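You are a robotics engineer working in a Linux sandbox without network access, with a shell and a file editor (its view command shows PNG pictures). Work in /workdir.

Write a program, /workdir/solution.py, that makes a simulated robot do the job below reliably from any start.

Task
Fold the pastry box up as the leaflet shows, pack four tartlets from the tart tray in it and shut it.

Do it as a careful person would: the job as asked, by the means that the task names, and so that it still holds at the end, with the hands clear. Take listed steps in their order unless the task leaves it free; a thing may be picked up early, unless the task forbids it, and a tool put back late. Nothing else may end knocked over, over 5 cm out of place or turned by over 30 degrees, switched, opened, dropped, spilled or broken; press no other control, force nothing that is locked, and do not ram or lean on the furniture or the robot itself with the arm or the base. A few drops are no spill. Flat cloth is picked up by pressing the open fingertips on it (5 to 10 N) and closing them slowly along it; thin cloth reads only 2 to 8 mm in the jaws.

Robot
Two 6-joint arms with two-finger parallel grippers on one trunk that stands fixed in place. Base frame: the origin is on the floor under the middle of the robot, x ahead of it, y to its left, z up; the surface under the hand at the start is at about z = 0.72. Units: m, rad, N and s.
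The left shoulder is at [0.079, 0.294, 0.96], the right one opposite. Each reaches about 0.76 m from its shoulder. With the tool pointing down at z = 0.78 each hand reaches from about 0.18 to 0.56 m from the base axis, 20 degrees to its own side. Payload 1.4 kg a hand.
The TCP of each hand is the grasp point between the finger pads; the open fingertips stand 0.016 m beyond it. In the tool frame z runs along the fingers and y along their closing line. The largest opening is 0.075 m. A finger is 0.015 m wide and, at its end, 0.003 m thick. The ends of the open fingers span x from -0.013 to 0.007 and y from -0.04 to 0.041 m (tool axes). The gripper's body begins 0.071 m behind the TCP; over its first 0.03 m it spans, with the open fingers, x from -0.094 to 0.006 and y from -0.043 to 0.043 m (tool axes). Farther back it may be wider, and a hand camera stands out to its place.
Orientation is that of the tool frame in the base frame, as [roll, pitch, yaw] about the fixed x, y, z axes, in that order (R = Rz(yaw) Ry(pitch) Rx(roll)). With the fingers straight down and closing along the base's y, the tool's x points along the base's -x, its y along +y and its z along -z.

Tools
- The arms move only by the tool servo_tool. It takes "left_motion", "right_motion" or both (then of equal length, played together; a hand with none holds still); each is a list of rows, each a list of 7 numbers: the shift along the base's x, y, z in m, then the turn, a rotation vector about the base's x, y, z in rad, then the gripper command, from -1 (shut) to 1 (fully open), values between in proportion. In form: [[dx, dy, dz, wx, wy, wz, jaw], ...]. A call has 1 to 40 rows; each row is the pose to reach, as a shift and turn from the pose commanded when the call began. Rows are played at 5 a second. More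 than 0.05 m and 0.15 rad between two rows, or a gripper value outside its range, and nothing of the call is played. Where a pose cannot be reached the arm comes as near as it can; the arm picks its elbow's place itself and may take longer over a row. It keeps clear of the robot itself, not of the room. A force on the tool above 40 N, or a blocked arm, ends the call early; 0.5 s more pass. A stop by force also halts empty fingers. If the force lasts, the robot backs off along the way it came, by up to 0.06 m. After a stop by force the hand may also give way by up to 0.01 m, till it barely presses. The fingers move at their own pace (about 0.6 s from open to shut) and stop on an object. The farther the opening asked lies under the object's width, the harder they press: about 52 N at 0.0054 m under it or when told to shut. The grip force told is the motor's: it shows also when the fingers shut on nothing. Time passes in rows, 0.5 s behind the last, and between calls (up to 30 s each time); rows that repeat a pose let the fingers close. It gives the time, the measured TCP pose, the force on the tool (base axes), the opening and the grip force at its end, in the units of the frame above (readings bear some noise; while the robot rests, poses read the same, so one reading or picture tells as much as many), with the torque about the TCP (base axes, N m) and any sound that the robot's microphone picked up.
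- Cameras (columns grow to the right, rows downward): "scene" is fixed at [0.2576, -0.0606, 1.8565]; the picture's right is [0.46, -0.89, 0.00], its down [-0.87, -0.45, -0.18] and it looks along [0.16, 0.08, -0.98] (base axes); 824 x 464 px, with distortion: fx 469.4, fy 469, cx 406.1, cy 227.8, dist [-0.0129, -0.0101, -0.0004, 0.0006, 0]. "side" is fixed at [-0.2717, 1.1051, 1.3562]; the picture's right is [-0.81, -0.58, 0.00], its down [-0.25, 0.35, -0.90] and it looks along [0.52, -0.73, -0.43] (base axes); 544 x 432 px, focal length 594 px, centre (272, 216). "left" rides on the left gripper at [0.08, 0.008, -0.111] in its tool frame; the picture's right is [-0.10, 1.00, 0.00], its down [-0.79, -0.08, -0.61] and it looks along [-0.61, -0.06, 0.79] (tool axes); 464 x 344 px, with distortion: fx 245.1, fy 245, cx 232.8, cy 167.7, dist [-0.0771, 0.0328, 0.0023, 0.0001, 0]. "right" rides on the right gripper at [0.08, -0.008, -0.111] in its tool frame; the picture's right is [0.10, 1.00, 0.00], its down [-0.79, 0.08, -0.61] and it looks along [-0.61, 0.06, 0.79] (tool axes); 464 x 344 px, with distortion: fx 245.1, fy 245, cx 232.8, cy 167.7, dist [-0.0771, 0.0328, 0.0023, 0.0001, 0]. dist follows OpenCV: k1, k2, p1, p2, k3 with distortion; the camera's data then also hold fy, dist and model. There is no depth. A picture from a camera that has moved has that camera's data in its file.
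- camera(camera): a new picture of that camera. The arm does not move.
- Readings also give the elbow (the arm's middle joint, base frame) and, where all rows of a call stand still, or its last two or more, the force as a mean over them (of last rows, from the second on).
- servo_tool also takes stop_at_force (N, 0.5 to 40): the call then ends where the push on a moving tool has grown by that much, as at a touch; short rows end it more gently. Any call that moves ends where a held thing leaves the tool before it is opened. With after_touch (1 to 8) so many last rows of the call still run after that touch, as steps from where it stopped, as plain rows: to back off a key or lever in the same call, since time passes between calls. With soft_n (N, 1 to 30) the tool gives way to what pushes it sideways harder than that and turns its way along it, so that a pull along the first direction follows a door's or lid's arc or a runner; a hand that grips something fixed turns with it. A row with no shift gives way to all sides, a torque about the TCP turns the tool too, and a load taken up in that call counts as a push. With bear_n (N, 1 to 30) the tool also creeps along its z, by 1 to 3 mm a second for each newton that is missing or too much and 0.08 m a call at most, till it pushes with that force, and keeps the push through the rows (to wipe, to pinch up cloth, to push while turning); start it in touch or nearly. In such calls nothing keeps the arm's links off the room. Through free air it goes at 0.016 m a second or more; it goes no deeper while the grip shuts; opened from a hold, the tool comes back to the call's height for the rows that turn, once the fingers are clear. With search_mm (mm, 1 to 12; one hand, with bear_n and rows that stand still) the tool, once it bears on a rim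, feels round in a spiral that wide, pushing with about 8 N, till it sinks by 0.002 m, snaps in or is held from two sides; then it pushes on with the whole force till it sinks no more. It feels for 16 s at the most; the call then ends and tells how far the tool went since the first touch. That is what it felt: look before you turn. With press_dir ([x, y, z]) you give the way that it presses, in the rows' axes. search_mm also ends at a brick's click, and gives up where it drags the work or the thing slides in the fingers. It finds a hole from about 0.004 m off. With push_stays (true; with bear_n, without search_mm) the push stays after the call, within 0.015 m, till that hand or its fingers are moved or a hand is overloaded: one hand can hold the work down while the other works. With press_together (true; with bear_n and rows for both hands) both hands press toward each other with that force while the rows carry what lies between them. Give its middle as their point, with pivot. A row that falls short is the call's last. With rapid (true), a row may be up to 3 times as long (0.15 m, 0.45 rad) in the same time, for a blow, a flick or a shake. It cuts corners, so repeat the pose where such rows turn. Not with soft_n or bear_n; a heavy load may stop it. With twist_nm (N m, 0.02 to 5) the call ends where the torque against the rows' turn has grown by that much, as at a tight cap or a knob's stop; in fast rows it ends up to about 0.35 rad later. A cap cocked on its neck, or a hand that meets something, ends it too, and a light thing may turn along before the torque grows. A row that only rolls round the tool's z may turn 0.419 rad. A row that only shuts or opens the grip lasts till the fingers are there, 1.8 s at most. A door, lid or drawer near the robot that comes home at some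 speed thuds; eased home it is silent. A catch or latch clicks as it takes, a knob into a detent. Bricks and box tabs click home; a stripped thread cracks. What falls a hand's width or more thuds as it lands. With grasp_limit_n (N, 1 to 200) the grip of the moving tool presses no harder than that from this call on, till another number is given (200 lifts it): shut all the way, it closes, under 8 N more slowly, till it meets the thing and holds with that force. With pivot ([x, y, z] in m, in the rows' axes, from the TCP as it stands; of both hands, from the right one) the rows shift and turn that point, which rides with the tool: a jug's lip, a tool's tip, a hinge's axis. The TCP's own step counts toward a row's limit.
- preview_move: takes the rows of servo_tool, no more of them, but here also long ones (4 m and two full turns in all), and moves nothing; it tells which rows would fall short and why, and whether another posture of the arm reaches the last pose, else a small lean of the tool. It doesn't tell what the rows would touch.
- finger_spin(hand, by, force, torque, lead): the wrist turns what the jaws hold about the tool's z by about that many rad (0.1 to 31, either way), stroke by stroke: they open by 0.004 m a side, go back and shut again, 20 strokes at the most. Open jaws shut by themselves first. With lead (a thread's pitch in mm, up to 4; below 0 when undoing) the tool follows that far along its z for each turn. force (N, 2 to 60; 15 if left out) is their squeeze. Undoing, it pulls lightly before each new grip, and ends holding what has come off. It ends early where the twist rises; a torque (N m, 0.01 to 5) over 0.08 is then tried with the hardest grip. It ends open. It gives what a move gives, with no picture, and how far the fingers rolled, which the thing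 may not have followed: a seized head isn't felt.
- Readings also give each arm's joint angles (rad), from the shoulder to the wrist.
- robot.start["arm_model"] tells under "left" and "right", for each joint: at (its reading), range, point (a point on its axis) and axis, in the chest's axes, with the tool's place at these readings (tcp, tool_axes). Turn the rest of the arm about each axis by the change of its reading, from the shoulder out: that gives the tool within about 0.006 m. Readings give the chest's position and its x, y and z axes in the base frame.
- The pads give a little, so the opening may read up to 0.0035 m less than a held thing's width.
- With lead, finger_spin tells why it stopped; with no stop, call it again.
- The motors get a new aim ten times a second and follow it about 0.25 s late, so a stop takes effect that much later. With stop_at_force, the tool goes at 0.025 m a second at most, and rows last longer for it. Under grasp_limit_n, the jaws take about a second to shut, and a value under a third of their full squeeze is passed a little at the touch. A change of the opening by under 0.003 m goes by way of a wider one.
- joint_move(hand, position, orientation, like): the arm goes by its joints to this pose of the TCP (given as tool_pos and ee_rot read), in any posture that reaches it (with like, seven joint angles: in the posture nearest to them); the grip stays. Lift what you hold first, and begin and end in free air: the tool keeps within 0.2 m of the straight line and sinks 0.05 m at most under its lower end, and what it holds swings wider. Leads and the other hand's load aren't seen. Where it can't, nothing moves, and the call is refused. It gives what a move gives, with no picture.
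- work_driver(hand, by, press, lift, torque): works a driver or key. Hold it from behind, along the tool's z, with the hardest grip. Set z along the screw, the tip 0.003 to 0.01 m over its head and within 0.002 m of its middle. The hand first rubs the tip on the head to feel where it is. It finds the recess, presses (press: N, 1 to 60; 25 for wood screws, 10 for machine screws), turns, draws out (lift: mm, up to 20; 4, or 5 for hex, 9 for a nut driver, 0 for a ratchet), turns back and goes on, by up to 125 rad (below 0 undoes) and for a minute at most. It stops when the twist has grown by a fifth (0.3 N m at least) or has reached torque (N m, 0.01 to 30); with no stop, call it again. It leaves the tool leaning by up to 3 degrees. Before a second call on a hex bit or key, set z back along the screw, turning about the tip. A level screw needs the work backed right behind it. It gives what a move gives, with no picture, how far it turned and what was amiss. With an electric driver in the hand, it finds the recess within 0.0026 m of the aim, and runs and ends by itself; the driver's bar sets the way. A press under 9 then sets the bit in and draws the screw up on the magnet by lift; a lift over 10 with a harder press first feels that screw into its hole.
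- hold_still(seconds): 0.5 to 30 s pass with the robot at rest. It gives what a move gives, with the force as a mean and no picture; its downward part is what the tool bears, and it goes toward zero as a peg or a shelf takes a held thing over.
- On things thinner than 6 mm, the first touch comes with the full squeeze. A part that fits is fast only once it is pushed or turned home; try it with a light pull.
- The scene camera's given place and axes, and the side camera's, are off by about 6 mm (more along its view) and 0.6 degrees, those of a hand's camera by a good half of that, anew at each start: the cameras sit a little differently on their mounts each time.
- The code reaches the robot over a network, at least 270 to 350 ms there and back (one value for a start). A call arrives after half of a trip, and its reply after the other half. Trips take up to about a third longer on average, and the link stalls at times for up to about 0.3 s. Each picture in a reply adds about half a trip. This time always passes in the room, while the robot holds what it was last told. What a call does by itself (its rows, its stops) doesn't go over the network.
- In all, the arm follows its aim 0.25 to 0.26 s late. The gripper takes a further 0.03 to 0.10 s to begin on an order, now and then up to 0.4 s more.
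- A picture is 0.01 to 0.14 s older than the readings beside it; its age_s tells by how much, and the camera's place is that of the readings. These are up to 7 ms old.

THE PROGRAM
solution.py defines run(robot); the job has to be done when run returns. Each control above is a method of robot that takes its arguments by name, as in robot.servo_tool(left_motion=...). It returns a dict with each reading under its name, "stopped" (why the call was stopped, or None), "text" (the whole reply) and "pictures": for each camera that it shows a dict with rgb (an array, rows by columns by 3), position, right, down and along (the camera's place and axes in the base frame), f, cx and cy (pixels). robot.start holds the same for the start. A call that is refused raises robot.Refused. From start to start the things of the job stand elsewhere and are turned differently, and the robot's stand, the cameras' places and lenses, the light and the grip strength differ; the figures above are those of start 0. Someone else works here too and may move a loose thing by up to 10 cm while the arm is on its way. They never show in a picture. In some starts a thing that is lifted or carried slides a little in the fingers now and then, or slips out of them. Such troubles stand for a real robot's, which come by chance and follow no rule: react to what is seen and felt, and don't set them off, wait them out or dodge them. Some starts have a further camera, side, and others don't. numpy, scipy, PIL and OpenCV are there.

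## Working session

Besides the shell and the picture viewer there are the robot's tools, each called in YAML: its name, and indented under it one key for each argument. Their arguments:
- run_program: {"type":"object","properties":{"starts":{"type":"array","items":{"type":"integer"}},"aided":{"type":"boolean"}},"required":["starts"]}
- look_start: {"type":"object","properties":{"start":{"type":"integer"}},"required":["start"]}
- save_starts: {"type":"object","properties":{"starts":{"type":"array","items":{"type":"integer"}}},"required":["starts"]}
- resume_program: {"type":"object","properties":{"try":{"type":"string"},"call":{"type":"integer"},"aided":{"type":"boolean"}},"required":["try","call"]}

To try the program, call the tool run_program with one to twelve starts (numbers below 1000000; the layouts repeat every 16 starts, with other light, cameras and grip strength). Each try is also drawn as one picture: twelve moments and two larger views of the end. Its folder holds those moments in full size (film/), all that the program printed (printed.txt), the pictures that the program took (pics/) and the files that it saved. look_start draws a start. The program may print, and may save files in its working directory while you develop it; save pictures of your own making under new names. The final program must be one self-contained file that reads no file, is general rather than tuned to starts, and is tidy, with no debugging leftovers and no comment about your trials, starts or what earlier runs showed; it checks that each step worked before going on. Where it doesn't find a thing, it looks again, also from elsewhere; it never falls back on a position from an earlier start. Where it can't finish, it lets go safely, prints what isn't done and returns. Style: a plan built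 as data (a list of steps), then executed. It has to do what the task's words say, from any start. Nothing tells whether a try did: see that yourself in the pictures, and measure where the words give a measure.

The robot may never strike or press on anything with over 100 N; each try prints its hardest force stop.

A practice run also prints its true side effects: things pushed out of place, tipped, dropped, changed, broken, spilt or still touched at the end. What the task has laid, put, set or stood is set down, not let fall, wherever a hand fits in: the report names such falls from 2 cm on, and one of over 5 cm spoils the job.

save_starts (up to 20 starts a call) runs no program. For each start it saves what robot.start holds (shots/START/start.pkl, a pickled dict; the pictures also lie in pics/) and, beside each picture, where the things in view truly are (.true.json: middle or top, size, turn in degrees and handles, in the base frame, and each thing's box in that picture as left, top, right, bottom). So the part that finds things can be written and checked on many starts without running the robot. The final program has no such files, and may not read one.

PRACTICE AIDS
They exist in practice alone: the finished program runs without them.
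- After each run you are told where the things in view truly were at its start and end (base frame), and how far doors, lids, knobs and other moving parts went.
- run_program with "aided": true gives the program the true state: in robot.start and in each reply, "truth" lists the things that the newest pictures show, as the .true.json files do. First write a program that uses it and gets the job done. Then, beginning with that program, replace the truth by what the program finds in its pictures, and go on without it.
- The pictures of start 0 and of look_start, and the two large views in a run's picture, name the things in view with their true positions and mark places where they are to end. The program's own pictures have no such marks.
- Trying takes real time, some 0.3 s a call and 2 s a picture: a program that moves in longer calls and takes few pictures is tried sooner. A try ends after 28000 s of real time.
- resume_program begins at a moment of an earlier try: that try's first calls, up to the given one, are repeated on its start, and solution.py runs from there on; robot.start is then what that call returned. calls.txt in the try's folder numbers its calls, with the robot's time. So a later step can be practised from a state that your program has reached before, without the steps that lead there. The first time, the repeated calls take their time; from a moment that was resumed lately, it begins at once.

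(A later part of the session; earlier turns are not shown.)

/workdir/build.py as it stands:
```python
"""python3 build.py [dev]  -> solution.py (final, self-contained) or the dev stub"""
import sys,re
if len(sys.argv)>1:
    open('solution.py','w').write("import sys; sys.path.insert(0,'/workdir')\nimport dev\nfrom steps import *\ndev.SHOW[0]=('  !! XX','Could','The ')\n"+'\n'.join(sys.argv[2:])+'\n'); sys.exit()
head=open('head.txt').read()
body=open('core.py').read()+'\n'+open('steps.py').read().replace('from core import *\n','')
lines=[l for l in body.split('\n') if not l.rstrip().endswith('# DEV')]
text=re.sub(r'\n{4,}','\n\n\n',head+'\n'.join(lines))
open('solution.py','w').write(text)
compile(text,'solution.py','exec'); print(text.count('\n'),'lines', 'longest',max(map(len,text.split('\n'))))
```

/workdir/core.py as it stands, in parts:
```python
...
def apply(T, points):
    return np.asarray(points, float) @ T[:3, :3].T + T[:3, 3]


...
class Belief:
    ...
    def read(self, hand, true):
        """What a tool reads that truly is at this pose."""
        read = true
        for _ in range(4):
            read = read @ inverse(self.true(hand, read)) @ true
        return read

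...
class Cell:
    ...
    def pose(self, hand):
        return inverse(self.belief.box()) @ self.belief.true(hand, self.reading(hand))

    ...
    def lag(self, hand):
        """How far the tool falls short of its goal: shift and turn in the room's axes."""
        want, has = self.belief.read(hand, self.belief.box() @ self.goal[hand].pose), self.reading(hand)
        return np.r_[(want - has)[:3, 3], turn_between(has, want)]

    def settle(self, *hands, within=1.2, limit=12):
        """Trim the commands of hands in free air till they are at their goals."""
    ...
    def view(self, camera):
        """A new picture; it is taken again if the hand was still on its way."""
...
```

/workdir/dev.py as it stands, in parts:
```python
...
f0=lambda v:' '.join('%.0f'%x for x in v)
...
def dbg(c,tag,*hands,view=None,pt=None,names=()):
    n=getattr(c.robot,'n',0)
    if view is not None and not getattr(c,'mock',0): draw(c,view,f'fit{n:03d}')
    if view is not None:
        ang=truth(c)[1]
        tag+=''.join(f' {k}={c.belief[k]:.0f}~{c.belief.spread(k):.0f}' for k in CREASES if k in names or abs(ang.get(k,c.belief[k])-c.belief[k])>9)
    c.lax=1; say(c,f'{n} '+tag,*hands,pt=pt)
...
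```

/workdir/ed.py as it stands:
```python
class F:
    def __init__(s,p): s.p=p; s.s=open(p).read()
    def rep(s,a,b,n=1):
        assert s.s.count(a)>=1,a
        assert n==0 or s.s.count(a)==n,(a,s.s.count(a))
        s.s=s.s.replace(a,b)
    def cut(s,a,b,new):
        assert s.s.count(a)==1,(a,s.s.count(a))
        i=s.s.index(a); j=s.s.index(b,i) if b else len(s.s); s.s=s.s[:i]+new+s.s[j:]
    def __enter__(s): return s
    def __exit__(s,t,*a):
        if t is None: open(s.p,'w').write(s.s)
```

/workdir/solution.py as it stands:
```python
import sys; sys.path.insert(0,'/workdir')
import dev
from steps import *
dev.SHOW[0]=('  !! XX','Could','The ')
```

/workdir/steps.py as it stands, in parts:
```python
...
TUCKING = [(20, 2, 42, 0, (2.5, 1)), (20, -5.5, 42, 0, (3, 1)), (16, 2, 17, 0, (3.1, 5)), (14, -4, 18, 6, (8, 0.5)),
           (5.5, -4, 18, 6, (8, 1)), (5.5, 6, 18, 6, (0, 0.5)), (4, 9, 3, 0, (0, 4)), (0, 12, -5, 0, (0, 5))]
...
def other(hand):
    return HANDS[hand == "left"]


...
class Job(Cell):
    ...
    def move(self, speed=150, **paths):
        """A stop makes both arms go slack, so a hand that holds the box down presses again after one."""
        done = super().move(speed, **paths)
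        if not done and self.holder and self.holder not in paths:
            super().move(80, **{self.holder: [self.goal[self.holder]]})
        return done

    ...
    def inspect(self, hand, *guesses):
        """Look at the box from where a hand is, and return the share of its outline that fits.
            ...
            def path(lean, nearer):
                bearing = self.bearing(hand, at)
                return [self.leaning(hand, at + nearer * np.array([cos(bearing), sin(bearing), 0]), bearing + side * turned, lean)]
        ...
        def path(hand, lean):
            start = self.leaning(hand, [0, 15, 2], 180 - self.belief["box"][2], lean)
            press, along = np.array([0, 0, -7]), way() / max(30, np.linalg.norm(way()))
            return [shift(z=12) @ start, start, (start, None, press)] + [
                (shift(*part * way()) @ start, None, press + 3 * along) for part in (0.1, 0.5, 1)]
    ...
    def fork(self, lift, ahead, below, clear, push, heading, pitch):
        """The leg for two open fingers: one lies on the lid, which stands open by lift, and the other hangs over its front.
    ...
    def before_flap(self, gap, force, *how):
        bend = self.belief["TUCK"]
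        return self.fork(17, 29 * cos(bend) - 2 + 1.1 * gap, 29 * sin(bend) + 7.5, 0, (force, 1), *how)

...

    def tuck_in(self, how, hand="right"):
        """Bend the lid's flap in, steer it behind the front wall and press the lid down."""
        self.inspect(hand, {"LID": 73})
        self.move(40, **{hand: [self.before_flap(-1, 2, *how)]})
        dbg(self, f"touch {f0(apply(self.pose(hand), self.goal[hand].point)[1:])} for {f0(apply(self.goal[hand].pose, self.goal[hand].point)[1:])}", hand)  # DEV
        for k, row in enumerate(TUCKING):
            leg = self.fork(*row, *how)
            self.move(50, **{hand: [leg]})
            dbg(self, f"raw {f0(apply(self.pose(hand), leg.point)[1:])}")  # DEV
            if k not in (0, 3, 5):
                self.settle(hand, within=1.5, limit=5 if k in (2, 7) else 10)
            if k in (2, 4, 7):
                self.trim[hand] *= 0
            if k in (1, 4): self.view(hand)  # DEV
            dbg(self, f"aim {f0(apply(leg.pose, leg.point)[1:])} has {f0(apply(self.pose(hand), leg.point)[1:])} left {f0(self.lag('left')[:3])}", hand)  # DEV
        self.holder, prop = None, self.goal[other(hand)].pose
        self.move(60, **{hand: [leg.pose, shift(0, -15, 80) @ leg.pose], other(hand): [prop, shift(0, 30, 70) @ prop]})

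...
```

View /workdir/v/a.png

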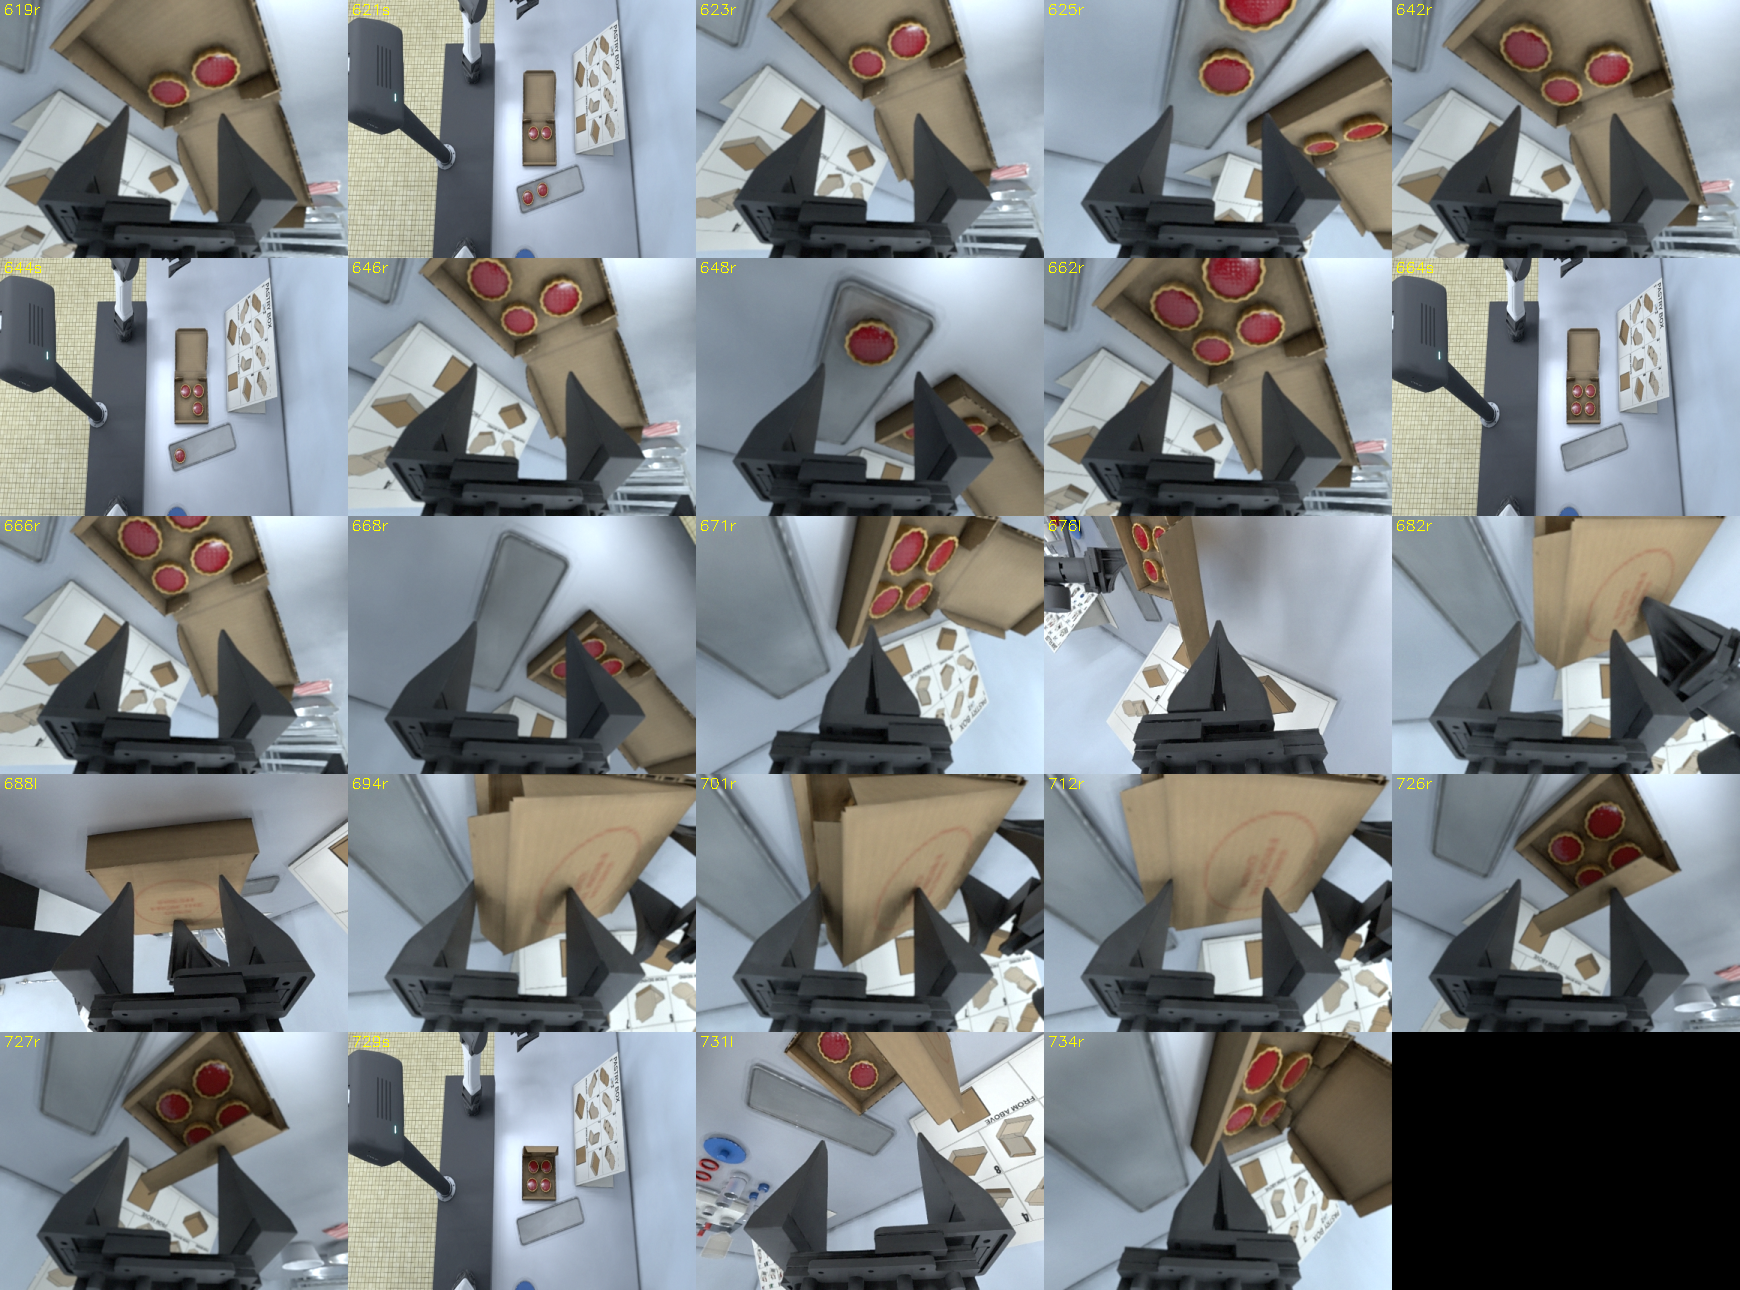

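```bash
cd /workdir; grep -n "def dbg" -A32 dev*.py | cut -c1-220 | head -60; grep -n "PANELS" -A18 core.py | sed -n 1,24p | cut -c1-200
```

```text
123:def dbg(c,tag,*hands,view=None,pt=None,names=()):
124-    n=getattr(c.robot,'n',0)
125-    if view is not None and not getattr(c,'mock',0): draw(c,view,f'fit{n:03d}')
126-    if view is not None:
127-        ang=truth(c)[1]
128-        tag+=''.join(f' {k}={c.belief[k]:.0f}~{c.belief.spread(k):.0f}' for k in CREASES if k in names or abs(ang.get(k,c.belief[k])-c.belief[k])>9)
129-    c.lax=1; say(c,f'{n} '+tag,*hands,pt=pt)
130-FIRST=[0]; LAST=[99]; PREP=[None]
131-def begin(robot,cls):
132-    "a fresh job, or the saved one of the moment that is resumed"
133-    t=robot.start['time_s']; job=cls.__new__(cls)
134-    if t<0.5:
135-        job.__init__(Counted(robot,0)); job.step=FIRST[0]; job.last=LAST[0]; job.mock=type(robot).__name__=='Mock'
136-        if job.mock: from_truth(job); job.belief.x[job.belief.at['box'][2]]=(job.belief['box'][2]+90)%360-90
137-        if PREP[0]: PREP[0](job)
138-        return job
139-    best=None
140-    for f in glob.glob('/workdir/runs/*/state_*.pkl'):
141-        if int(f[14:17])<96: continue
142-        d=pickle.load(open(f,'rb')); r=d['reply']
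143-        e=abs(r['time_s']-t)/1000+sum(np.abs(np.array(r[h+'_tool_pos'])-robot.start[h+'_tool_pos']).sum() for h in HANDS)
144-        if best is None or e<best[0]-1e-9 or (abs(e-best[0])<1e-9 and f>best[1]): best=(e,f,d)
145-    e,f,d=best; print('resumed',f[14:],'%.4f'%e); n=d.pop('calls'); job.__dict__.update(d); job.robot=Counted(robot,n); job.mock=False; job.reply={**d['reply'],**robot.start}; job.last=LAST[0]
146-    if PREP[0]: PREP[0](job)
147-    return job
148-def keep(job):
149-    d={k:v for k,v in job.__dict__.items() if k!='robot'}; d['reply']={k:v for k,v in job.reply.items() if k!='pictures'}; d['calls']=job.robot.n
150-    pickle.dump(d,open(f'state_{job.robot.n:04d}.pkl','wb'))
151-def finished(job,k,step):
152-    job.step=k+1; job.wait(0.5); keep(job)
153-    say(job,f'== step {k} {step.action.__name__} {[x for x in step.arguments if isinstance(x,(str,int))]} call {job.robot.n} t{job.reply["time_s"]:.0f}')
154-def aid(c,view,guesses):
155-    box,ang=truth(c)
185:PANELS = {  # name: parent, a point of the crease, its axis, outline
186-    "base": (None, None, None, symmetric([(81.5, -86.5), (81.5, 86.5)])),
187-    "RS": ("base", (81.5, 0), (0, -1), SIDE),
188-    "LS": ("base", (-81.5, 0), (0, 1), mirrored(SIDE)),
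189-    "RFE": ("RS", (0, -83), (-1, 0), FRONT_EAR),
190-    "LFE": ("LS", (0, -83), (-1, 0), mirrored(FRONT_EAR)),
191-    "RBE": ("RS", (0, 83), (1, 0), BACK_EAR),
192-    "LBE": ("LS", (0, 83), (1, 0), mirrored(BACK_EAR)),
193-    "FW": ("base", (0, -86.5), (-1, 0), symmetric([(82, -123.5), (82, -86.5)])),
194-    "WT": ("FW", (0, -123.5), (-1, 0), symmetric([(78, -130.5), (78, -123.5)])),
195-    "IW": ("WT", (0, -130.5), (-1, 0), symmetric([(77, -166), (78, -130.5)])),
196-    "BW": ("base", (0, 86.5), (1, 0), symmetric([(81, 86.5), (81, 123.5)])),
197-    "LID": ("BW", (0, 123.5), (1, 0), symmetric([(76.5, 123.5), (76.5, 286)])),
198-    "RW": ("LID", (76.5, 0), (0, -1), WING),
199-    "LW": ("LID", (-76.5, 0), (0, 1), mirrored(WING)),
200-    "TUCK": ("LID", (0, 286), (1, 0), symmetric([(72, 286), (60, 315)])),
201-}
202:NAMES = list(PANELS)
203-CREASES = NAMES[1:]
204:OUTLINES = [np.array(PANELS[name][3], float) for name in NAMES]
205-
206-
207-def panel_frames(angles):
208-    """For each panel, the pose that takes its points from the flat blank to the folded one."""
```

```bash
cd /workdir; cat > /tmp/t.py <<'E'
import glob,re,sys
for f in sorted(glob.glob('runs/10[0-7]_start*/all.txt')):
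    L=open(f).read().split('\n')
    idx=[i for i,l in enumerate(L) if re.match(r'\d+ touch ',l)]
    for i in idx[:1]:
        def g(l,n):
            m=re.search(r' '+n+r'(-?\d+)',l.split('| box')[-1]); return m.group(1) if m else '--'
        ch=[l for l in L[:i] if l.startswith('choose right')][-1].split()[2:4]
        pre=L[i-1]
        bel=re.search(r'LID=(\d+)',pre)
        aims=[l for l in L[i:i+22] if re.match(r'\d+ aim',l)]
        s=f"{f[5:17]:13s} {'/'.join(ch):7s} pre {g(pre,'BW')}+{g(pre,'LID')} T{g(pre,'TUCK')} bel {bel.group(1) if bel else '--'} | tch {g(L[i],'BW')}+{g(L[i],'LID')} T{g(L[i],'TUCK')} "
        for k in (0,1,2,3):
            if k<len(aims):
                a=aims[k]; m=re.search(r'has (\S+) (\S+)',a); s+=f"| {m.group(1)},{m.group(2)} {g(a,'BW')}+{g(a,'LID')} T{g(a,'TUCK')} "
        s+=f"| end T{g(aims[-1],'TUCK')}" if aims else ''
        print(s)
E
python3 /tmp/t.py
```

```text
100_start32/  180/20  pre 91+74 T62 bel 73 | tch 90+74 T66 | -83,52 90+76 T84 | -74,56 90+74 T101 | -75,69 90+76 T95 | -74,53 90+82 T100 | end T83
100_start35/  180/10  pre 91+73 T60 bel 73 | tch 91+73 T62 | -84,53 91+74 T82 | -74,53 91+72 T100 | -73,73 91+71 T106 | -72,58 91+77 T106 | end T83
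100_start36/  180/0   pre 91+72 T60 bel 71 | tch 90+72 T62 | -83,53 90+74 T76 | -73,54 89+71 T91 | -75,66 89+77 T93 | -70,54 88+82 T103 | end T83
100_start39/  180/10  pre 91+74 T59 bel 75 | tch 90+74 T63 | -85,50 90+77 T81 | -75,54 90+74 T101 | -76,70 90+75 T95 | -74,54 90+81 T101 | end T83
100_start43/  180/10  pre 91+72 T57 bel 72 | tch 90+72 T60 | -80,52 90+74 T88 | -74,54 90+73 T98 | -75,67 90+76 T92 | -73,54 90+80 T102 | end T83
100_start44/  180/10  pre 91+72 T59 bel 73 | tch 90+73 T60 | -89,51 90+76 T67 | -74,53 90+72 T97 | -75,68 90+75 T97 | -73,54 90+80 T102 | end T84
100_start47/  180/10  pre 91+75 T59 bel 75 | tch 90+74 T64 | -83,50 90+77 T88 | -75,53 90+76 T104 | -76,70 90+76 T95 | -75,52 90+83 T99 | end T84
103_start54/  180/10  pre 90+74 T57 bel 72 | tch 89+73 T63 | -81,53 89+75 T80 | -74,53 89+72 T91 | -75,68 89+77 T86 | -71,55 90+81 T98 | end T83
103_start55/  180/10  pre 91+74 T58 bel 74 | tch 90+74 T61 | -84,50 90+76 T80 | -75,53 90+73 T96 | -75,68 90+75 T94 | -72,55 90+80 T103 | end T84
103_start57/  180/10  pre 91+82 T63 bel 85 | tch 91+82 T63 | -92,53 91+82 T62 | -92,51 91+83 T61 | -80,59 91+86 T40 | -79,57 91+86 T32 | end T6
103_start58/  180/10  pre 91+74 T60 bel 72 | tch 91+72 T67 | -80,54 91+72 T85 | -73,55 90+69 T96 | -75,67 90+75 T98 | -73,55 90+80 T102 | end T83
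103_start62/  180/10  pre 91+73 T56 bel 72 | tch 90+72 T61 | -81,52 90+74 T83 | -74,53 90+72 T95 | -75,66 90+76 T94 | -72,55 90+80 T103 | end T84
103_start63/  180/10  pre 91+74 T58 bel 74 | tch 91+73 T62 | -84,51 91+75 T81 | -74,55 91+71 T97 | -75,69 91+75 T100 | -74,54 91+80 T102 | end T83
105_start81/  180/10  pre 91+74 T59 bel 73 | tch 91+74 T60 | -82,51 91+74 T86 | -74,53 91+73 T102 | -75,69 91+74 T100 | -73,55 91+80 T103 | end T84
105_start83/  180/10  pre 91+74 T60 bel 74 | tch 90+74 T60 | -92,52 90+77 T68 | -75,52 90+75 T104 | -74,73 90+72 T104 | -74,57 90+79 T105 | end T83
105_start84/  180/10  pre 91+73 T60 bel 73 | tch 91+72 T65 | -83,53 91+74 T79 | -75,53 90+71 T91 | -74,68 90+75 T99 | -72,53 90+81 T102 | end T84
105_start86/  180/10  pre 91+72 T58 bel 70 | tch 91+71 T68 | -81,54 90+72 T84 | -73,55 90+70 T94 | -73,69 90+74 T103 | -72,54 90+80 T104 | end T84
105_start88/  180/10  pre 90+72 T58 bel 73 | tch 90+72 T64 | -84,53 90+73 T77 | -76,54 90+71 T90 | -74,67 90+75 T99 | -72,57 90+79 T104 | end T84
105_start89/  180/10  pre 91+75 T68 bel 77 | tch 91+76 T80 | -88,51 91+79 T93 | -80,48 90+80 T112 | -77,78 90+69 T108 | -78,64 90+76 T109 | end T106
105_start91/  180/10  pre 91+73 T58 bel 73 | tch 91+73 T58 | -88,52 91+75 T70 | -75,52 91+73 T97 | -75,68 90+76 T97 | -74,53 90+81 T100 | end T83
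105_start92/  180/10  pre 91+72 T59 bel 74 | tch 91+72 T60 | -86,54 91+74 T76 | -75,54 91+72 T96 | -70,75 91+68 T110 | -69,59 90+75 T110 | end T84
105_start94/  180/10  pre 91+73 T60 bel 74 | tch 90+72 T67 | -83,53 90+74 T83 | -73,54 90+70 T97 | -70,75 90+68 T110 | -70,58 90+76 T110 | end T83
105_start95/  180/0   pre 91+71 T59 bel 69 | tch 90+71 T61 | -86,52 90+74 T69 | -74,53 90+70 T93 | -78,62 90+80 T75 | -76,61 90+80 T75 | end T32
107_start112  180/20  pre 91+75 T65 bel 76 | tch 90+75 T71 | -85,50 90+77 T84 | -75,52 90+76 T104 | -74,74 90+72 T104 | -74,56 90+80 T104 | end T83
107_start113  180/10  pre 90+70 T59 bel 71 | tch 87+74 T61 | -78,53 87+74 T73 | -71,54 87+72 T87 | -76,58 89+82 T60 | -67,56 88+85 T56 | end T30
107_start114  180/10  pre 90+74 T60 bel 75 | tch 90+73 T66 | -80,50 90+75 T89 | -74,54 90+73 T101 | -75,68 90+76 T100 | -73,55 90+80 T102 | end T83
107_start115  180/10  pre 91+74 T60 bel 73 | tch 91+73 T64 | -81,52 90+75 T88 | -75,53 90+73 T101 | -75,69 90+75 T98 | -74,53 90+81 T101 | end T84
107_start117  180/10  pre 90+74 T60 bel 76 | tch 90+73 T70 | -80,51 90+76 T92 | -73,54 90+72 T101 | -74,71 90+74 T103 | -73,54 90+80 T103 | end T84
107_start119  180/10  pre 90+74 T55 bel 74 | tch 90+74 T57 | -83,53 90+75 T82 | -74,53 90+74 T99 | -75,69 90+75 T94 | -73,53 90+81 T100 | end T84
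107_start121  180/10  pre 91+73 T61 bel 73 | tch 91+73 T64 | -82,51 91+75 T89 | -75,52 90+73 T102 | -74,70 90+73 T103 | -74,56 90+79 T104 | end T84
107_start122  180/10  pre 91+74 T58 bel 74 | tch 90+74 T60 | -85,51 90+76 T84 | -75,52 90+75 T102 | -75,70 90+75 T102 | -74,55 90+81 T102 | end T83
107_start123  180/10  pre 91+74 T57 bel 73 | tch 90+74 T59 | -85,51 90+75 T78 | -75,52 90+74 T98 | -75,68 90+75 T95 | -73,54 90+80 T103 | end T83
107_start124  180/10  pre 91+72 T60 bel 73 | tch 90+73 T60 | -87,52 90+75 T69 | -74,54 90+73 T98 | -76,65 90+78 T90 | -73,55 90+81 T100 | end T83
107_start125  180/10  pre 90+74 T59 bel 73 | tch 90+74 T60 | -88,51 90+77 T77 | -76,54 90+75 T102 | -75,71 90+74 T102 | -74,55 90+80 T103 | end T84
107_start126  180/20  pre 91+74 T60 bel 74 | tch 90+74 T61 | -88,52 90+76 T71 | -74,51 90+75 T103 | -74,70 90+74 T102 | -73,55 90+80 T102 | end T84
```

```bash
cd /workdir; grep -n "def settle" -A22 core.py; grep -n "def play\|def move\|def rows" -A34 core.py | sed -n 1,70p; cat > /tmp/t2.py <<'E'
import glob,re,sys
for f in sorted(glob.glob('runs/10[0-7]_start*/all.txt')):
    L=open(f).read().split('\n')
    idx=[i for i,l in enumerate(L) if re.match(r'\d+ touch ',l)]
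    for i in idx[:1]:
        def g(l,n):
            m=re.search(r' '+n+r'(-?\d+)',l.split('| box')[-1]); return m.group(1) if m else '--'
        aims=[l for l in L[i:i+22] if re.match(r'\d+ aim',l)]
        raws=[l for l in L[i:i+22] if re.match(r'\d+ raw',l)]
        if len(raws)<5: continue
        s=f"{f[5:17]:13s} "
        for k in (1,2,3):
            a=raws[k]; m=re.search(r'(\d+) raw (\S+) (\S+)',a); n=int(m.group(1)); s+=f"| raw {m.group(2)},{m.group(3)} {g(a,'BW')}+{g(a,'LID')} T{g(a,'TUCK')} "
            if k<3:
                a=aims[k]; m=re.search(r'has (\S+) (\S+)',a); F=re.search(r'F (\S+) (\S+) (\S+)',a); s+=f"n{int(a.split()[0])-n} {m.group(1)},{m.group(2)} {g(a,'BW')}+{g(a,'LID')} T{g(a,'TUCK')} F{F.group(2)},{F.group(3)} "
        print(s)
E
python3 /tmp/t2.py
```

```text
676:    def settle(self, *hands, within=1.2, limit=12):
677-        """Trim the commands of hands in free air till they are at their goals."""
678-        for _ in range(3):
679-            off = [h for h in hands if np.linalg.norm(self.lag(h)[:3]) > within or np.linalg.norm(self.lag(h)[3:]) > 1.5]
680-            if not off:
681-                return
682-            for hand in off:
683-                self.trim[hand] = np.clip(self.trim[hand] + self.lag(hand), -limit, limit)
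684-            self.move(**{hand: [self.goal[hand]] for hand in off})
685-
686-    def view(self, camera):
687-        """A new picture; it is taken again if the hand was still on its way."""
688-        for again in (True, False):
689-            self.note(self.robot.camera(camera=camera))
690-            view = View(camera, self.reply["pictures"][camera])
691-            if camera in HANDS:
692-                view.tool = view.pose @ inverse(self.mounts[camera])
693-            if view.tool is None or not again or np.linalg.norm((view.tool - self.reading(camera))[:3, 3]) < 4:
694-                return view
695-            self.wait(0.5)
634:    def move(self, speed=150, **paths):
635-        """Play the hands' paths together, leg by leg. Returns whether they ran to their ends."""
636-        options = {key: paths.pop(key) for key in list(paths) if key not in HANDS}
637-        rows = {hand: [] for hand in paths}
638-        last = {hand: (self.aim[hand], self.jaw[hand]) for hand in paths}
639-        for i in range(max(map(len, paths.values()))):
640-            ends = {}
641-            for hand, path in paths.items():
642-                leg = path[min(i, len(path) - 1)]
643-                leg = self.goal[hand] = Leg(*leg) if isinstance(leg, tuple) else Leg(leg)
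644-                ends[hand] = self.command(hand, leg), last[hand][1] if leg.jaw is None else leg.jaw
645-            count = 1 + int(max(max(np.linalg.norm((ends[h][0] - last[h][0])[:3, 3]) * 5 / speed,
646-                                    np.linalg.norm(turn_between(last[h][0], ends[h][0])) / min(8, 2 + speed / 12))
647-                                for h in paths))
648-            for hand in paths:
649-                (A, a), (B, b) = last[hand], ends[hand]
650-                rows[hand] += [(between(A, B, k / count), a + (b - a) * k / count) for k in range(1, count + 1)]
651-            last = ends
652-        for first in range(0, len(rows[hand]), 40):
653-            if not self.play({hand: rows[hand][first:first + 40] for hand in rows}, options):
654-                return False
655-        return True
656-
657:    def play(self, rows, options):
658-        motions = {hand + "_motion": [[*map(float, (T - self.aim[hand])[:3, 3] / 1000),
659-                                       *map(float, np.radians(turn_between(self.aim[hand], T))),
660-                                       float(np.clip(jaw / 37.5 - 1, -1, 1))] for T, jaw in rows[hand]]
661-                   for hand in rows}
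662-        self.note(self.robot.servo_tool(**motions, **options))
663-        done = not self.reply["stopped"] and "out of reach" not in self.reply["text"]
664-        if "out of reach" in self.reply["text"]: print("  !! reach", [l for l in self.reply["text"].split("\n") if "out of reach" in l][0][:260])  # DEV
665-        for hand in rows:
666-            self.aim[hand], self.jaw[hand] = rows[hand][-1]
667-        for hand in () if done else HANDS if self.reply["stopped"] else rows:
668-            self.aim[hand], self.trim[hand] = self.reading(hand), np.zeros(6)
669-        return done
670-
671-    def lag(self, hand):
672-        """How far the tool falls short of its goal: shift and turn in the room's axes."""
673-        want, has = self.belief.read(hand, self.belief.box() @ self.goal[hand].pose), self.reading(hand)
674-        return np.r_[(want - has)[:3, 3], turn_between(has, want)]
675-
676-    def settle(self, *hands, within=1.2, limit=12):
677-        """Trim the commands of hands in free air till they are at their goals."""
678-        for _ in range(3):
679-            off = [h for h in hands if np.linalg.norm(self.lag(h)[:3]) > within or np.linalg.norm(self.lag(h)[3:]) > 1.5]
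680-            if not off:
681-                return
682-            for hand in off:
683-                self.trim[hand] = np.clip(self.trim[hand] + self.lag(hand), -limit, limit)
684-            self.move(**{hand: [self.goal[hand]] for hand in off})
685-
686-    def view(self, camera):
687-        """A new picture; it is taken again if the hand was still on its way."""
688-        for again in (True, False):
689-            self.note(self.robot.camera(camera=camera))
690-            view = View(camera, self.reply["pictures"][camera])
691-            if camera in HANDS:
100_start32/  | raw -74,51 90+75 T102 n4 -74,56 90+74 T101 F1,-0 | raw -74,74 90+71 T98 n2 -75,69 90+76 T95 F-4,4 | raw -74,53 90+82 T100 
100_start35/  | raw -76,51 91+74 T100 n4 -74,53 91+72 T100 F-2,2 | raw -72,72 91+71 T106 n3 -73,73 91+71 T106 F-5,7 | raw -72,58 91+77 T106 
100_start36/  | raw -76,54 90+71 T87 n4 -73,54 89+71 T91 F-3,2 | raw -74,64 89+77 T97 n3 -75,66 89+77 T93 F-1,2 | raw -70,54 88+82 T103 
100_start39/  | raw -75,51 90+75 T101 n4 -75,54 90+74 T101 F0,1 | raw -76,69 90+74 T97 n1 -76,70 90+75 T95 F-3,5 | raw -74,54 90+81 T101 
100_start43/  | raw -74,51 90+74 T98 n2 -74,54 90+73 T98 F0,0 | raw -75,68 90+74 T95 n3 -75,67 90+76 T92 F-7,4 | raw -73,54 90+80 T102 
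100_start44/  | raw -77,51 90+74 T92 n4 -74,53 90+72 T97 F-0,0 | raw -71,79 90+65 T100 n3 -75,68 90+75 T97 F-4,5 | raw -73,54 90+80 T102 
100_start47/  | raw -75,50 90+76 T104 n4 -75,53 90+76 T104 F-1,-1 | raw -76,70 90+74 T98 n2 -76,70 90+76 T95 F-3,4 | raw -75,52 90+83 T99 
103_start54/  | raw -74,53 89+72 T90 n4 -74,53 89+72 T91 F-2,2 | raw -76,65 89+77 T90 n3 -75,68 89+77 T86 F-3,2 | raw -71,55 90+81 T98 
103_start55/  | raw -75,50 90+75 T97 n4 -75,53 90+73 T96 F-4,1 | raw -75,68 90+75 T94 n0 -75,68 90+75 T94 F-6,2 | raw -72,55 90+80 T103 
103_start57/  | raw -91,53 91+82 T62 n4 -92,51 91+83 T61 F-6,6 | raw -86,56 91+85 T43 n3 -80,59 91+86 T40 F-3,3 | raw -79,57 91+86 T32 
103_start58/  | raw -74,55 90+71 T97 n4 -73,55 90+69 T96 F-2,2 | raw -74,67 90+73 T100 n3 -75,67 90+75 T98 F-5,3 | raw -73,55 90+80 T102 
103_start62/  | raw -74,53 90+72 T95 n1 -74,53 90+72 T95 F-3,1 | raw -73,68 90+73 T98 n3 -75,66 90+76 T94 F-2,2 | raw -72,55 90+80 T103 
103_start63/  | raw -75,51 91+74 T100 n4 -74,55 91+71 T97 F-1,1 | raw -74,73 91+71 T101 n3 -75,69 91+75 T100 F-1,5 | raw -74,54 91+80 T102 
105_start81/  | raw -76,53 91+74 T98 n3 -74,53 91+73 T102 F-2,1 | raw -74,68 91+73 T101 n2 -75,69 91+74 T100 F-7,5 | raw -73,55 91+80 T103 
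105_start83/  | raw -78,48 90+76 T99 n4 -75,52 90+75 T104 F-1,-0 | raw -73,73 90+71 T105 n3 -74,73 90+72 T104 F-5,7 | raw -74,57 90+79 T105 
105_start84/  | raw -75,53 90+71 T91 n1 -75,53 90+71 T91 F-2,1 | raw -74,65 90+75 T101 n3 -74,68 90+75 T99 F1,2 | raw -72,53 90+81 T102 
105_start86/  | raw -74,55 90+70 T92 n4 -73,55 90+70 T94 F-2,2 | raw -73,67 90+75 T103 n3 -73,69 90+74 T103 F-1,5 | raw -72,54 90+80 T104 
105_start88/  | raw -76,54 90+71 T90 n1 -76,54 90+71 T90 F-2,1 | raw -74,65 90+74 T100 n3 -74,67 90+75 T99 F1,3 | raw -72,57 90+79 T104 
105_start89/  | raw -83,49 90+80 T105 n4 -80,48 90+80 T112 F-3,0 | raw -79,75 90+70 T108 n3 -77,78 90+69 T108 F-10,14 | raw -78,64 90+76 T109 
105_start91/  | raw -76,50 91+74 T96 n4 -75,52 91+73 T97 F-2,1 | raw -72,76 90+68 T100 n3 -75,68 90+76 T97 F0,5 | raw -74,53 90+81 T100 
105_start92/  | raw -77,54 91+72 T92 n2 -75,54 91+72 T96 F-6,1 | raw -70,73 91+69 T110 n3 -70,75 91+68 T110 F-6,9 | raw -69,59 90+75 T110 
105_start94/  | raw -74,56 90+70 T94 n4 -73,54 90+70 T97 F-3,2 | raw -70,71 90+70 T110 n3 -70,75 90+68 T110 F-2,9 | raw -70,58 90+76 T110 
105_start95/  | raw -75,50 90+72 T94 n4 -74,53 90+70 T93 F-0,0 | raw -71,81 90+62 T96 n3 -78,62 90+80 T75 F1,2 | raw -76,61 90+80 T75 
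107_start112  | raw -76,50 90+76 T102 n4 -75,52 90+76 T104 F-3,1 | raw -74,73 90+72 T104 n3 -74,74 90+72 T104 F-4,10 | raw -74,56 90+80 T104 
107_start113  | raw -71,51 87+73 T88 n4 -71,54 87+72 T87 F0,0 | raw -69,80 87+64 T87 n3 -76,58 89+82 T60 F1,0 | raw -67,56 88+85 T56 
107_start114  | raw -74,52 90+74 T101 n4 -74,54 90+73 T101 F-3,0 | raw -74,70 90+72 T101 n3 -75,68 90+76 T100 F-1,5 | raw -73,55 90+80 T102 
107_start115  | raw -75,53 90+74 T100 n4 -75,53 90+73 T101 F-3,1 | raw -73,73 90+70 T100 n3 -75,69 90+75 T98 F-3,5 | raw -74,53 90+81 T101 
107_start117  | raw -75,52 90+75 T101 n4 -73,54 90+72 T101 F-0,2 | raw -74,71 90+72 T104 n3 -74,71 90+74 T103 F-4,8 | raw -73,54 90+80 T103 
107_start119  | raw -74,53 90+74 T99 n4 -74,53 90+74 T99 F-1,1 | raw -75,69 90+74 T96 n1 -75,69 90+75 T94 F-3,4 | raw -73,53 90+81 T100 
107_start121  | raw -76,52 90+74 T100 n4 -75,52 90+73 T102 F-0,0 | raw -74,72 90+70 T103 n3 -74,70 90+73 T103 F-2,7 | raw -74,56 90+79 T104 
107_start122  | raw -76,51 90+76 T101 n4 -75,52 90+75 T102 F-2,0 | raw -74,72 90+72 T102 n3 -75,70 90+75 T102 F-2,7 | raw -74,55 90+81 T102 
107_start123  | raw -76,52 90+74 T96 n4 -75,52 90+74 T98 F-2,1 | raw -75,68 90+75 T95 n0 -75,68 90+75 T95 F-5,4 | raw -73,54 90+80 T103 
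107_start124  | raw -74,53 90+73 T98 n4 -74,54 90+73 T98 F-2,0 | raw -74,73 90+70 T97 n3 -76,65 90+78 T90 F-2,4 | raw -73,55 90+81 T100 
107_start125  | raw -77,51 90+76 T100 n3 -76,54 90+75 T102 F-2,-1 | raw -74,73 90+71 T103 n3 -75,71 90+74 T102 F-4,7 | raw -74,55 90+80 T103 
107_start126  | raw -80,50 90+76 T91 n4 -74,51 90+75 T103 F-2,0 | raw -73,74 90+70 T102 n3 -74,70 90+74 T102 F-4,5 | raw -73,55 90+80 T102 
```

```bash
cd /workdir; cp steps.py old/steps_v18.py; cp core.py old/core_v18.py; cat > /tmp/e.py <<'E'
import sys; sys.path.insert(0,'/workdir')
from ed import F
with F('/workdir/steps.py') as f:
    s=open('/workdir/steps.py').read()
    a=s.index('    def tuck_in(self, how'); b=s.index('        self.holder, prop = None, self.goal[other(hand)].pose')
    f.rep(s[a:b], '''    def steer(self, hand, how, stages):
        """Go through stages of the tucking. Returns the last leg."""
        for k in stages:
            leg = self.fork(*TUCKING[k], *how)
            self.move(50, **{hand: [leg]})
            dbg(self, f"raw {f0(apply(self.pose(hand), leg.point)[1:])}")  # DEV
            if k not in (0, 3, 5):
                self.settle(hand, within=1.5, limit=5 if k in (2, 7) else 10)
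            if k in (2, 4, 7):
                self.trim[hand] *= 0
            if k in (1, 2, 4): self.view(hand)  # DEV
            dbg(self, f"aim {f0(apply(leg.pose, leg.point)[1:])} has {f0(apply(self.pose(hand), leg.point)[1:])} left {f0(self.lag('left')[:3])}", hand)  # DEV
        return leg

    def tuck_in(self, how, hand="right"):
        """Bend the lid's flap in, steer it behind the front wall and press the lid down.

        A finger that ends the bending too low has slid off the flap, and begins again.
        """
        for again in (True, True, False):
            self.inspect(hand, {"LID": 73})
            self.move(40, **{hand: [self.before_flap(-1, 2, *how)]})
            dbg(self, f"touch {f0(apply(self.pose(hand), self.goal[hand].point)[1:])} for {f0(apply(self.goal[hand].pose, self.goal[hand].point)[1:])}", hand)  # DEV
            leg = self.steer(hand, how, range(3))
            if not again or (apply(leg.pose, leg.point) - apply(self.pose(hand), leg.point))[2] < 5.5:
                break
            self.move(50, **{hand: [self.fork(14, 14, 14, 0, (0, 0), *how), self.before_flap(5, 0, *how)]})
            self.settle(hand)
        leg = self.steer(hand, how, range(3, len(TUCKING)))
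''')
E
python3 /tmp/e.py; sed -n 8,14p steps.py; python3 build.py dev; ls runs/107_start113/state_06*; ls runs/105_start95/state_0* | tail -3
```

```text
PARKS = {"left": tool([250, 520, 940], 205), "right": tool([250, -520, 940], 155)}
PADS = np.array([-3.0, 0.0, 6.0])
SLOTS = np.array([(x, y) for x in (-33, 33) for y in (-29, 37)])
TRAY = np.array(symmetric([(160, -50), (160, 50)]), float)
LOOKOUTS = {"left": [(380, 200), (420, 0), (380, 400)], "right": [(370, -300), (560, -260), (560, -80), (370, -100)]}
TUCKING = [(20, 2, 42, 0, (2.5, 1)), (20, -5.5, 42, 0, (3, 1)), (16, 2, 17, 0, (3.1, 5)), (14, -4, 18, 6, (8, 0.5)),
           (5.5, -4, 18, 6, (8, 1)), (5.5, 6, 18, 6, (0, 0.5)), (4, 9, 3, 0, (0, 4)), (0, 12, -5, 0, (0, 5))]
runs/107_start113/state_0613.pkl
runs/105_start95/state_0404.pkl
runs/105_start95/state_0413.pkl
runs/105_start95/state_0514.pkl
```

resume_program:
  try: "107_start113"
  call: 613
  aided: true

```text
start 113: the program ran to its end; ended at 1839 s after 245 calls; force stops 0; side effects: tart tray was pushed out of place; picture: runs/108_start113/film.png
truly, at the start (base frame, m): pastry box middle [0.283, 0.138, 0.721], turned 21.0 degrees; tartlet middle [0.472, -0.081, 0.733], turned -27.0 degrees; pastry box inside top [0.282, 0.14, 0.723], turned 21.0 degrees; tartlet middle [0.542, -0.051, 0.733], turned -4.0 degrees; tartlet middle [0.326, -0.127, 0.733], turned -73.0 degrees; tartlet middle [0.397, -0.096, 0.733], turned -50.0 degrees; pastry box right side middle [0.377, 0.174, 0.721], turned to 0.0 degrees (shut 90.0, open 0.0); tart tray middle [0.434, -0.089, 0.724], turned -73.0 degrees; pastry box right back ear middle [0.339, 0.271, 0.721], turned to 0.0 degrees (shut 90.0, open 0.0); pastry box back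 wall middle [0.246, 0.237, 0.721], turned to -0.0 degrees (shut 90.0, open 0.0); pastry box right front ear middle [0.414, 0.074, 0.721], turned to 0.0 degrees (shut 90.0, open 0.0); hopper lid middle [0.31, -0.357, 0.736], turned -90.0 degrees; pastry box front wall middle [0.32, 0.04, 0.721], turned to -0.0 degrees (shut 90.0, open 0.0); pastry box wall top middle [0.328, 0.019, 0.721], turned to 0.0 degrees (shut 90.0, open 0.0); pastry box inner wall middle [0.336, -0.001, 0.721], turned to 0.0 degrees (shut 90.0, open 0.0); pastry box left side middle [0.189, 0.103, 0.721], turned to 0.0 degrees (shut 90.0, open 0.0)
truly, at the end (base frame, m): pastry box middle [0.392, 0.054, 0.721], turned 0.0 degrees; tartlet middle [0.432, 0.094, 0.732], turned 2.0 degrees; pastry box inside top [0.392, 0.055, 0.723], turned 0.0 degrees; tartlet middle [0.365, 0.094, 0.732], turned -31.0 degrees; tartlet middle [0.426, 0.019, 0.732], turned -36.0 degrees; tartlet middle [0.358, 0.021, 0.732], turned -71.0 degrees; pump valve middle [0.22, -0.457, 0.73], turned -90.0 degrees; seal ring middle [0.295, -0.532, 0.724], turned -90.0 degrees; seal ring middle [0.295, -0.457, 0.724], turned -90.0 degrees; pump barrel middle [0.38, -0.457, 0.755], turned -90.0 degrees; hopper lid middle [0.31, -0.357, 0.736], turned -90.0 degrees; push bar middle [0.202, -0.7, 0.732], turned -90.0 degrees; piston middle [0.455, -0.532, 0.769], turned -90.0 degrees; piston middle [0.455, -0.457, 0.769], turned -90.0 degrees; jam filler base middle [0.359, -0.7, 0.753], turned -90.0 degrees; pastry box back wall middle [0.392, 0.142, 0.74], turned to 85.8 degrees (shut 90.0, open 0.0)
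truly, parts that move: pastry box right side turns from 90 (shut) to 0 (open) degrees: 0 at the start, -0.3 to 145.8 on the way, 91.9 at the end; pastry box right back ear turns from 90 (shut) to 0 (open) degrees: 0 at the start, -25.8 to 156.1 on the way, 89.3 at the end; pastry box back wall turns from 90 (shut) to 0 (open) degrees: -0 at the start, -2.4 to 90.7 on the way, 85.8 at the end; pastry box right front ear turns from 90 (shut) to 0 (open) degrees: 0 at the start, -22.8 to 105.9 on the way, 89.5 at the end; pastry box front wall turns from 90 (shut) to 0 (open) degrees: -0 at the start, -0 to 93.2 on the way, 89.2 at the end; pastry box wall top turns from 90 (shut) to 0 (open) degrees: 0 at the start, 0 to 116.5 on the way, 89 at the end; pastry box inner wall turns from 90 (shut) to 0 (open) degrees: 0 at the start, 0 to 111 on the way, 89.9 at the end; pastry box left side turns from 90 (shut) to 0 (open) degrees: 0 at the start, -0.8 to 139.7 on the way, 91.8 at the end
```

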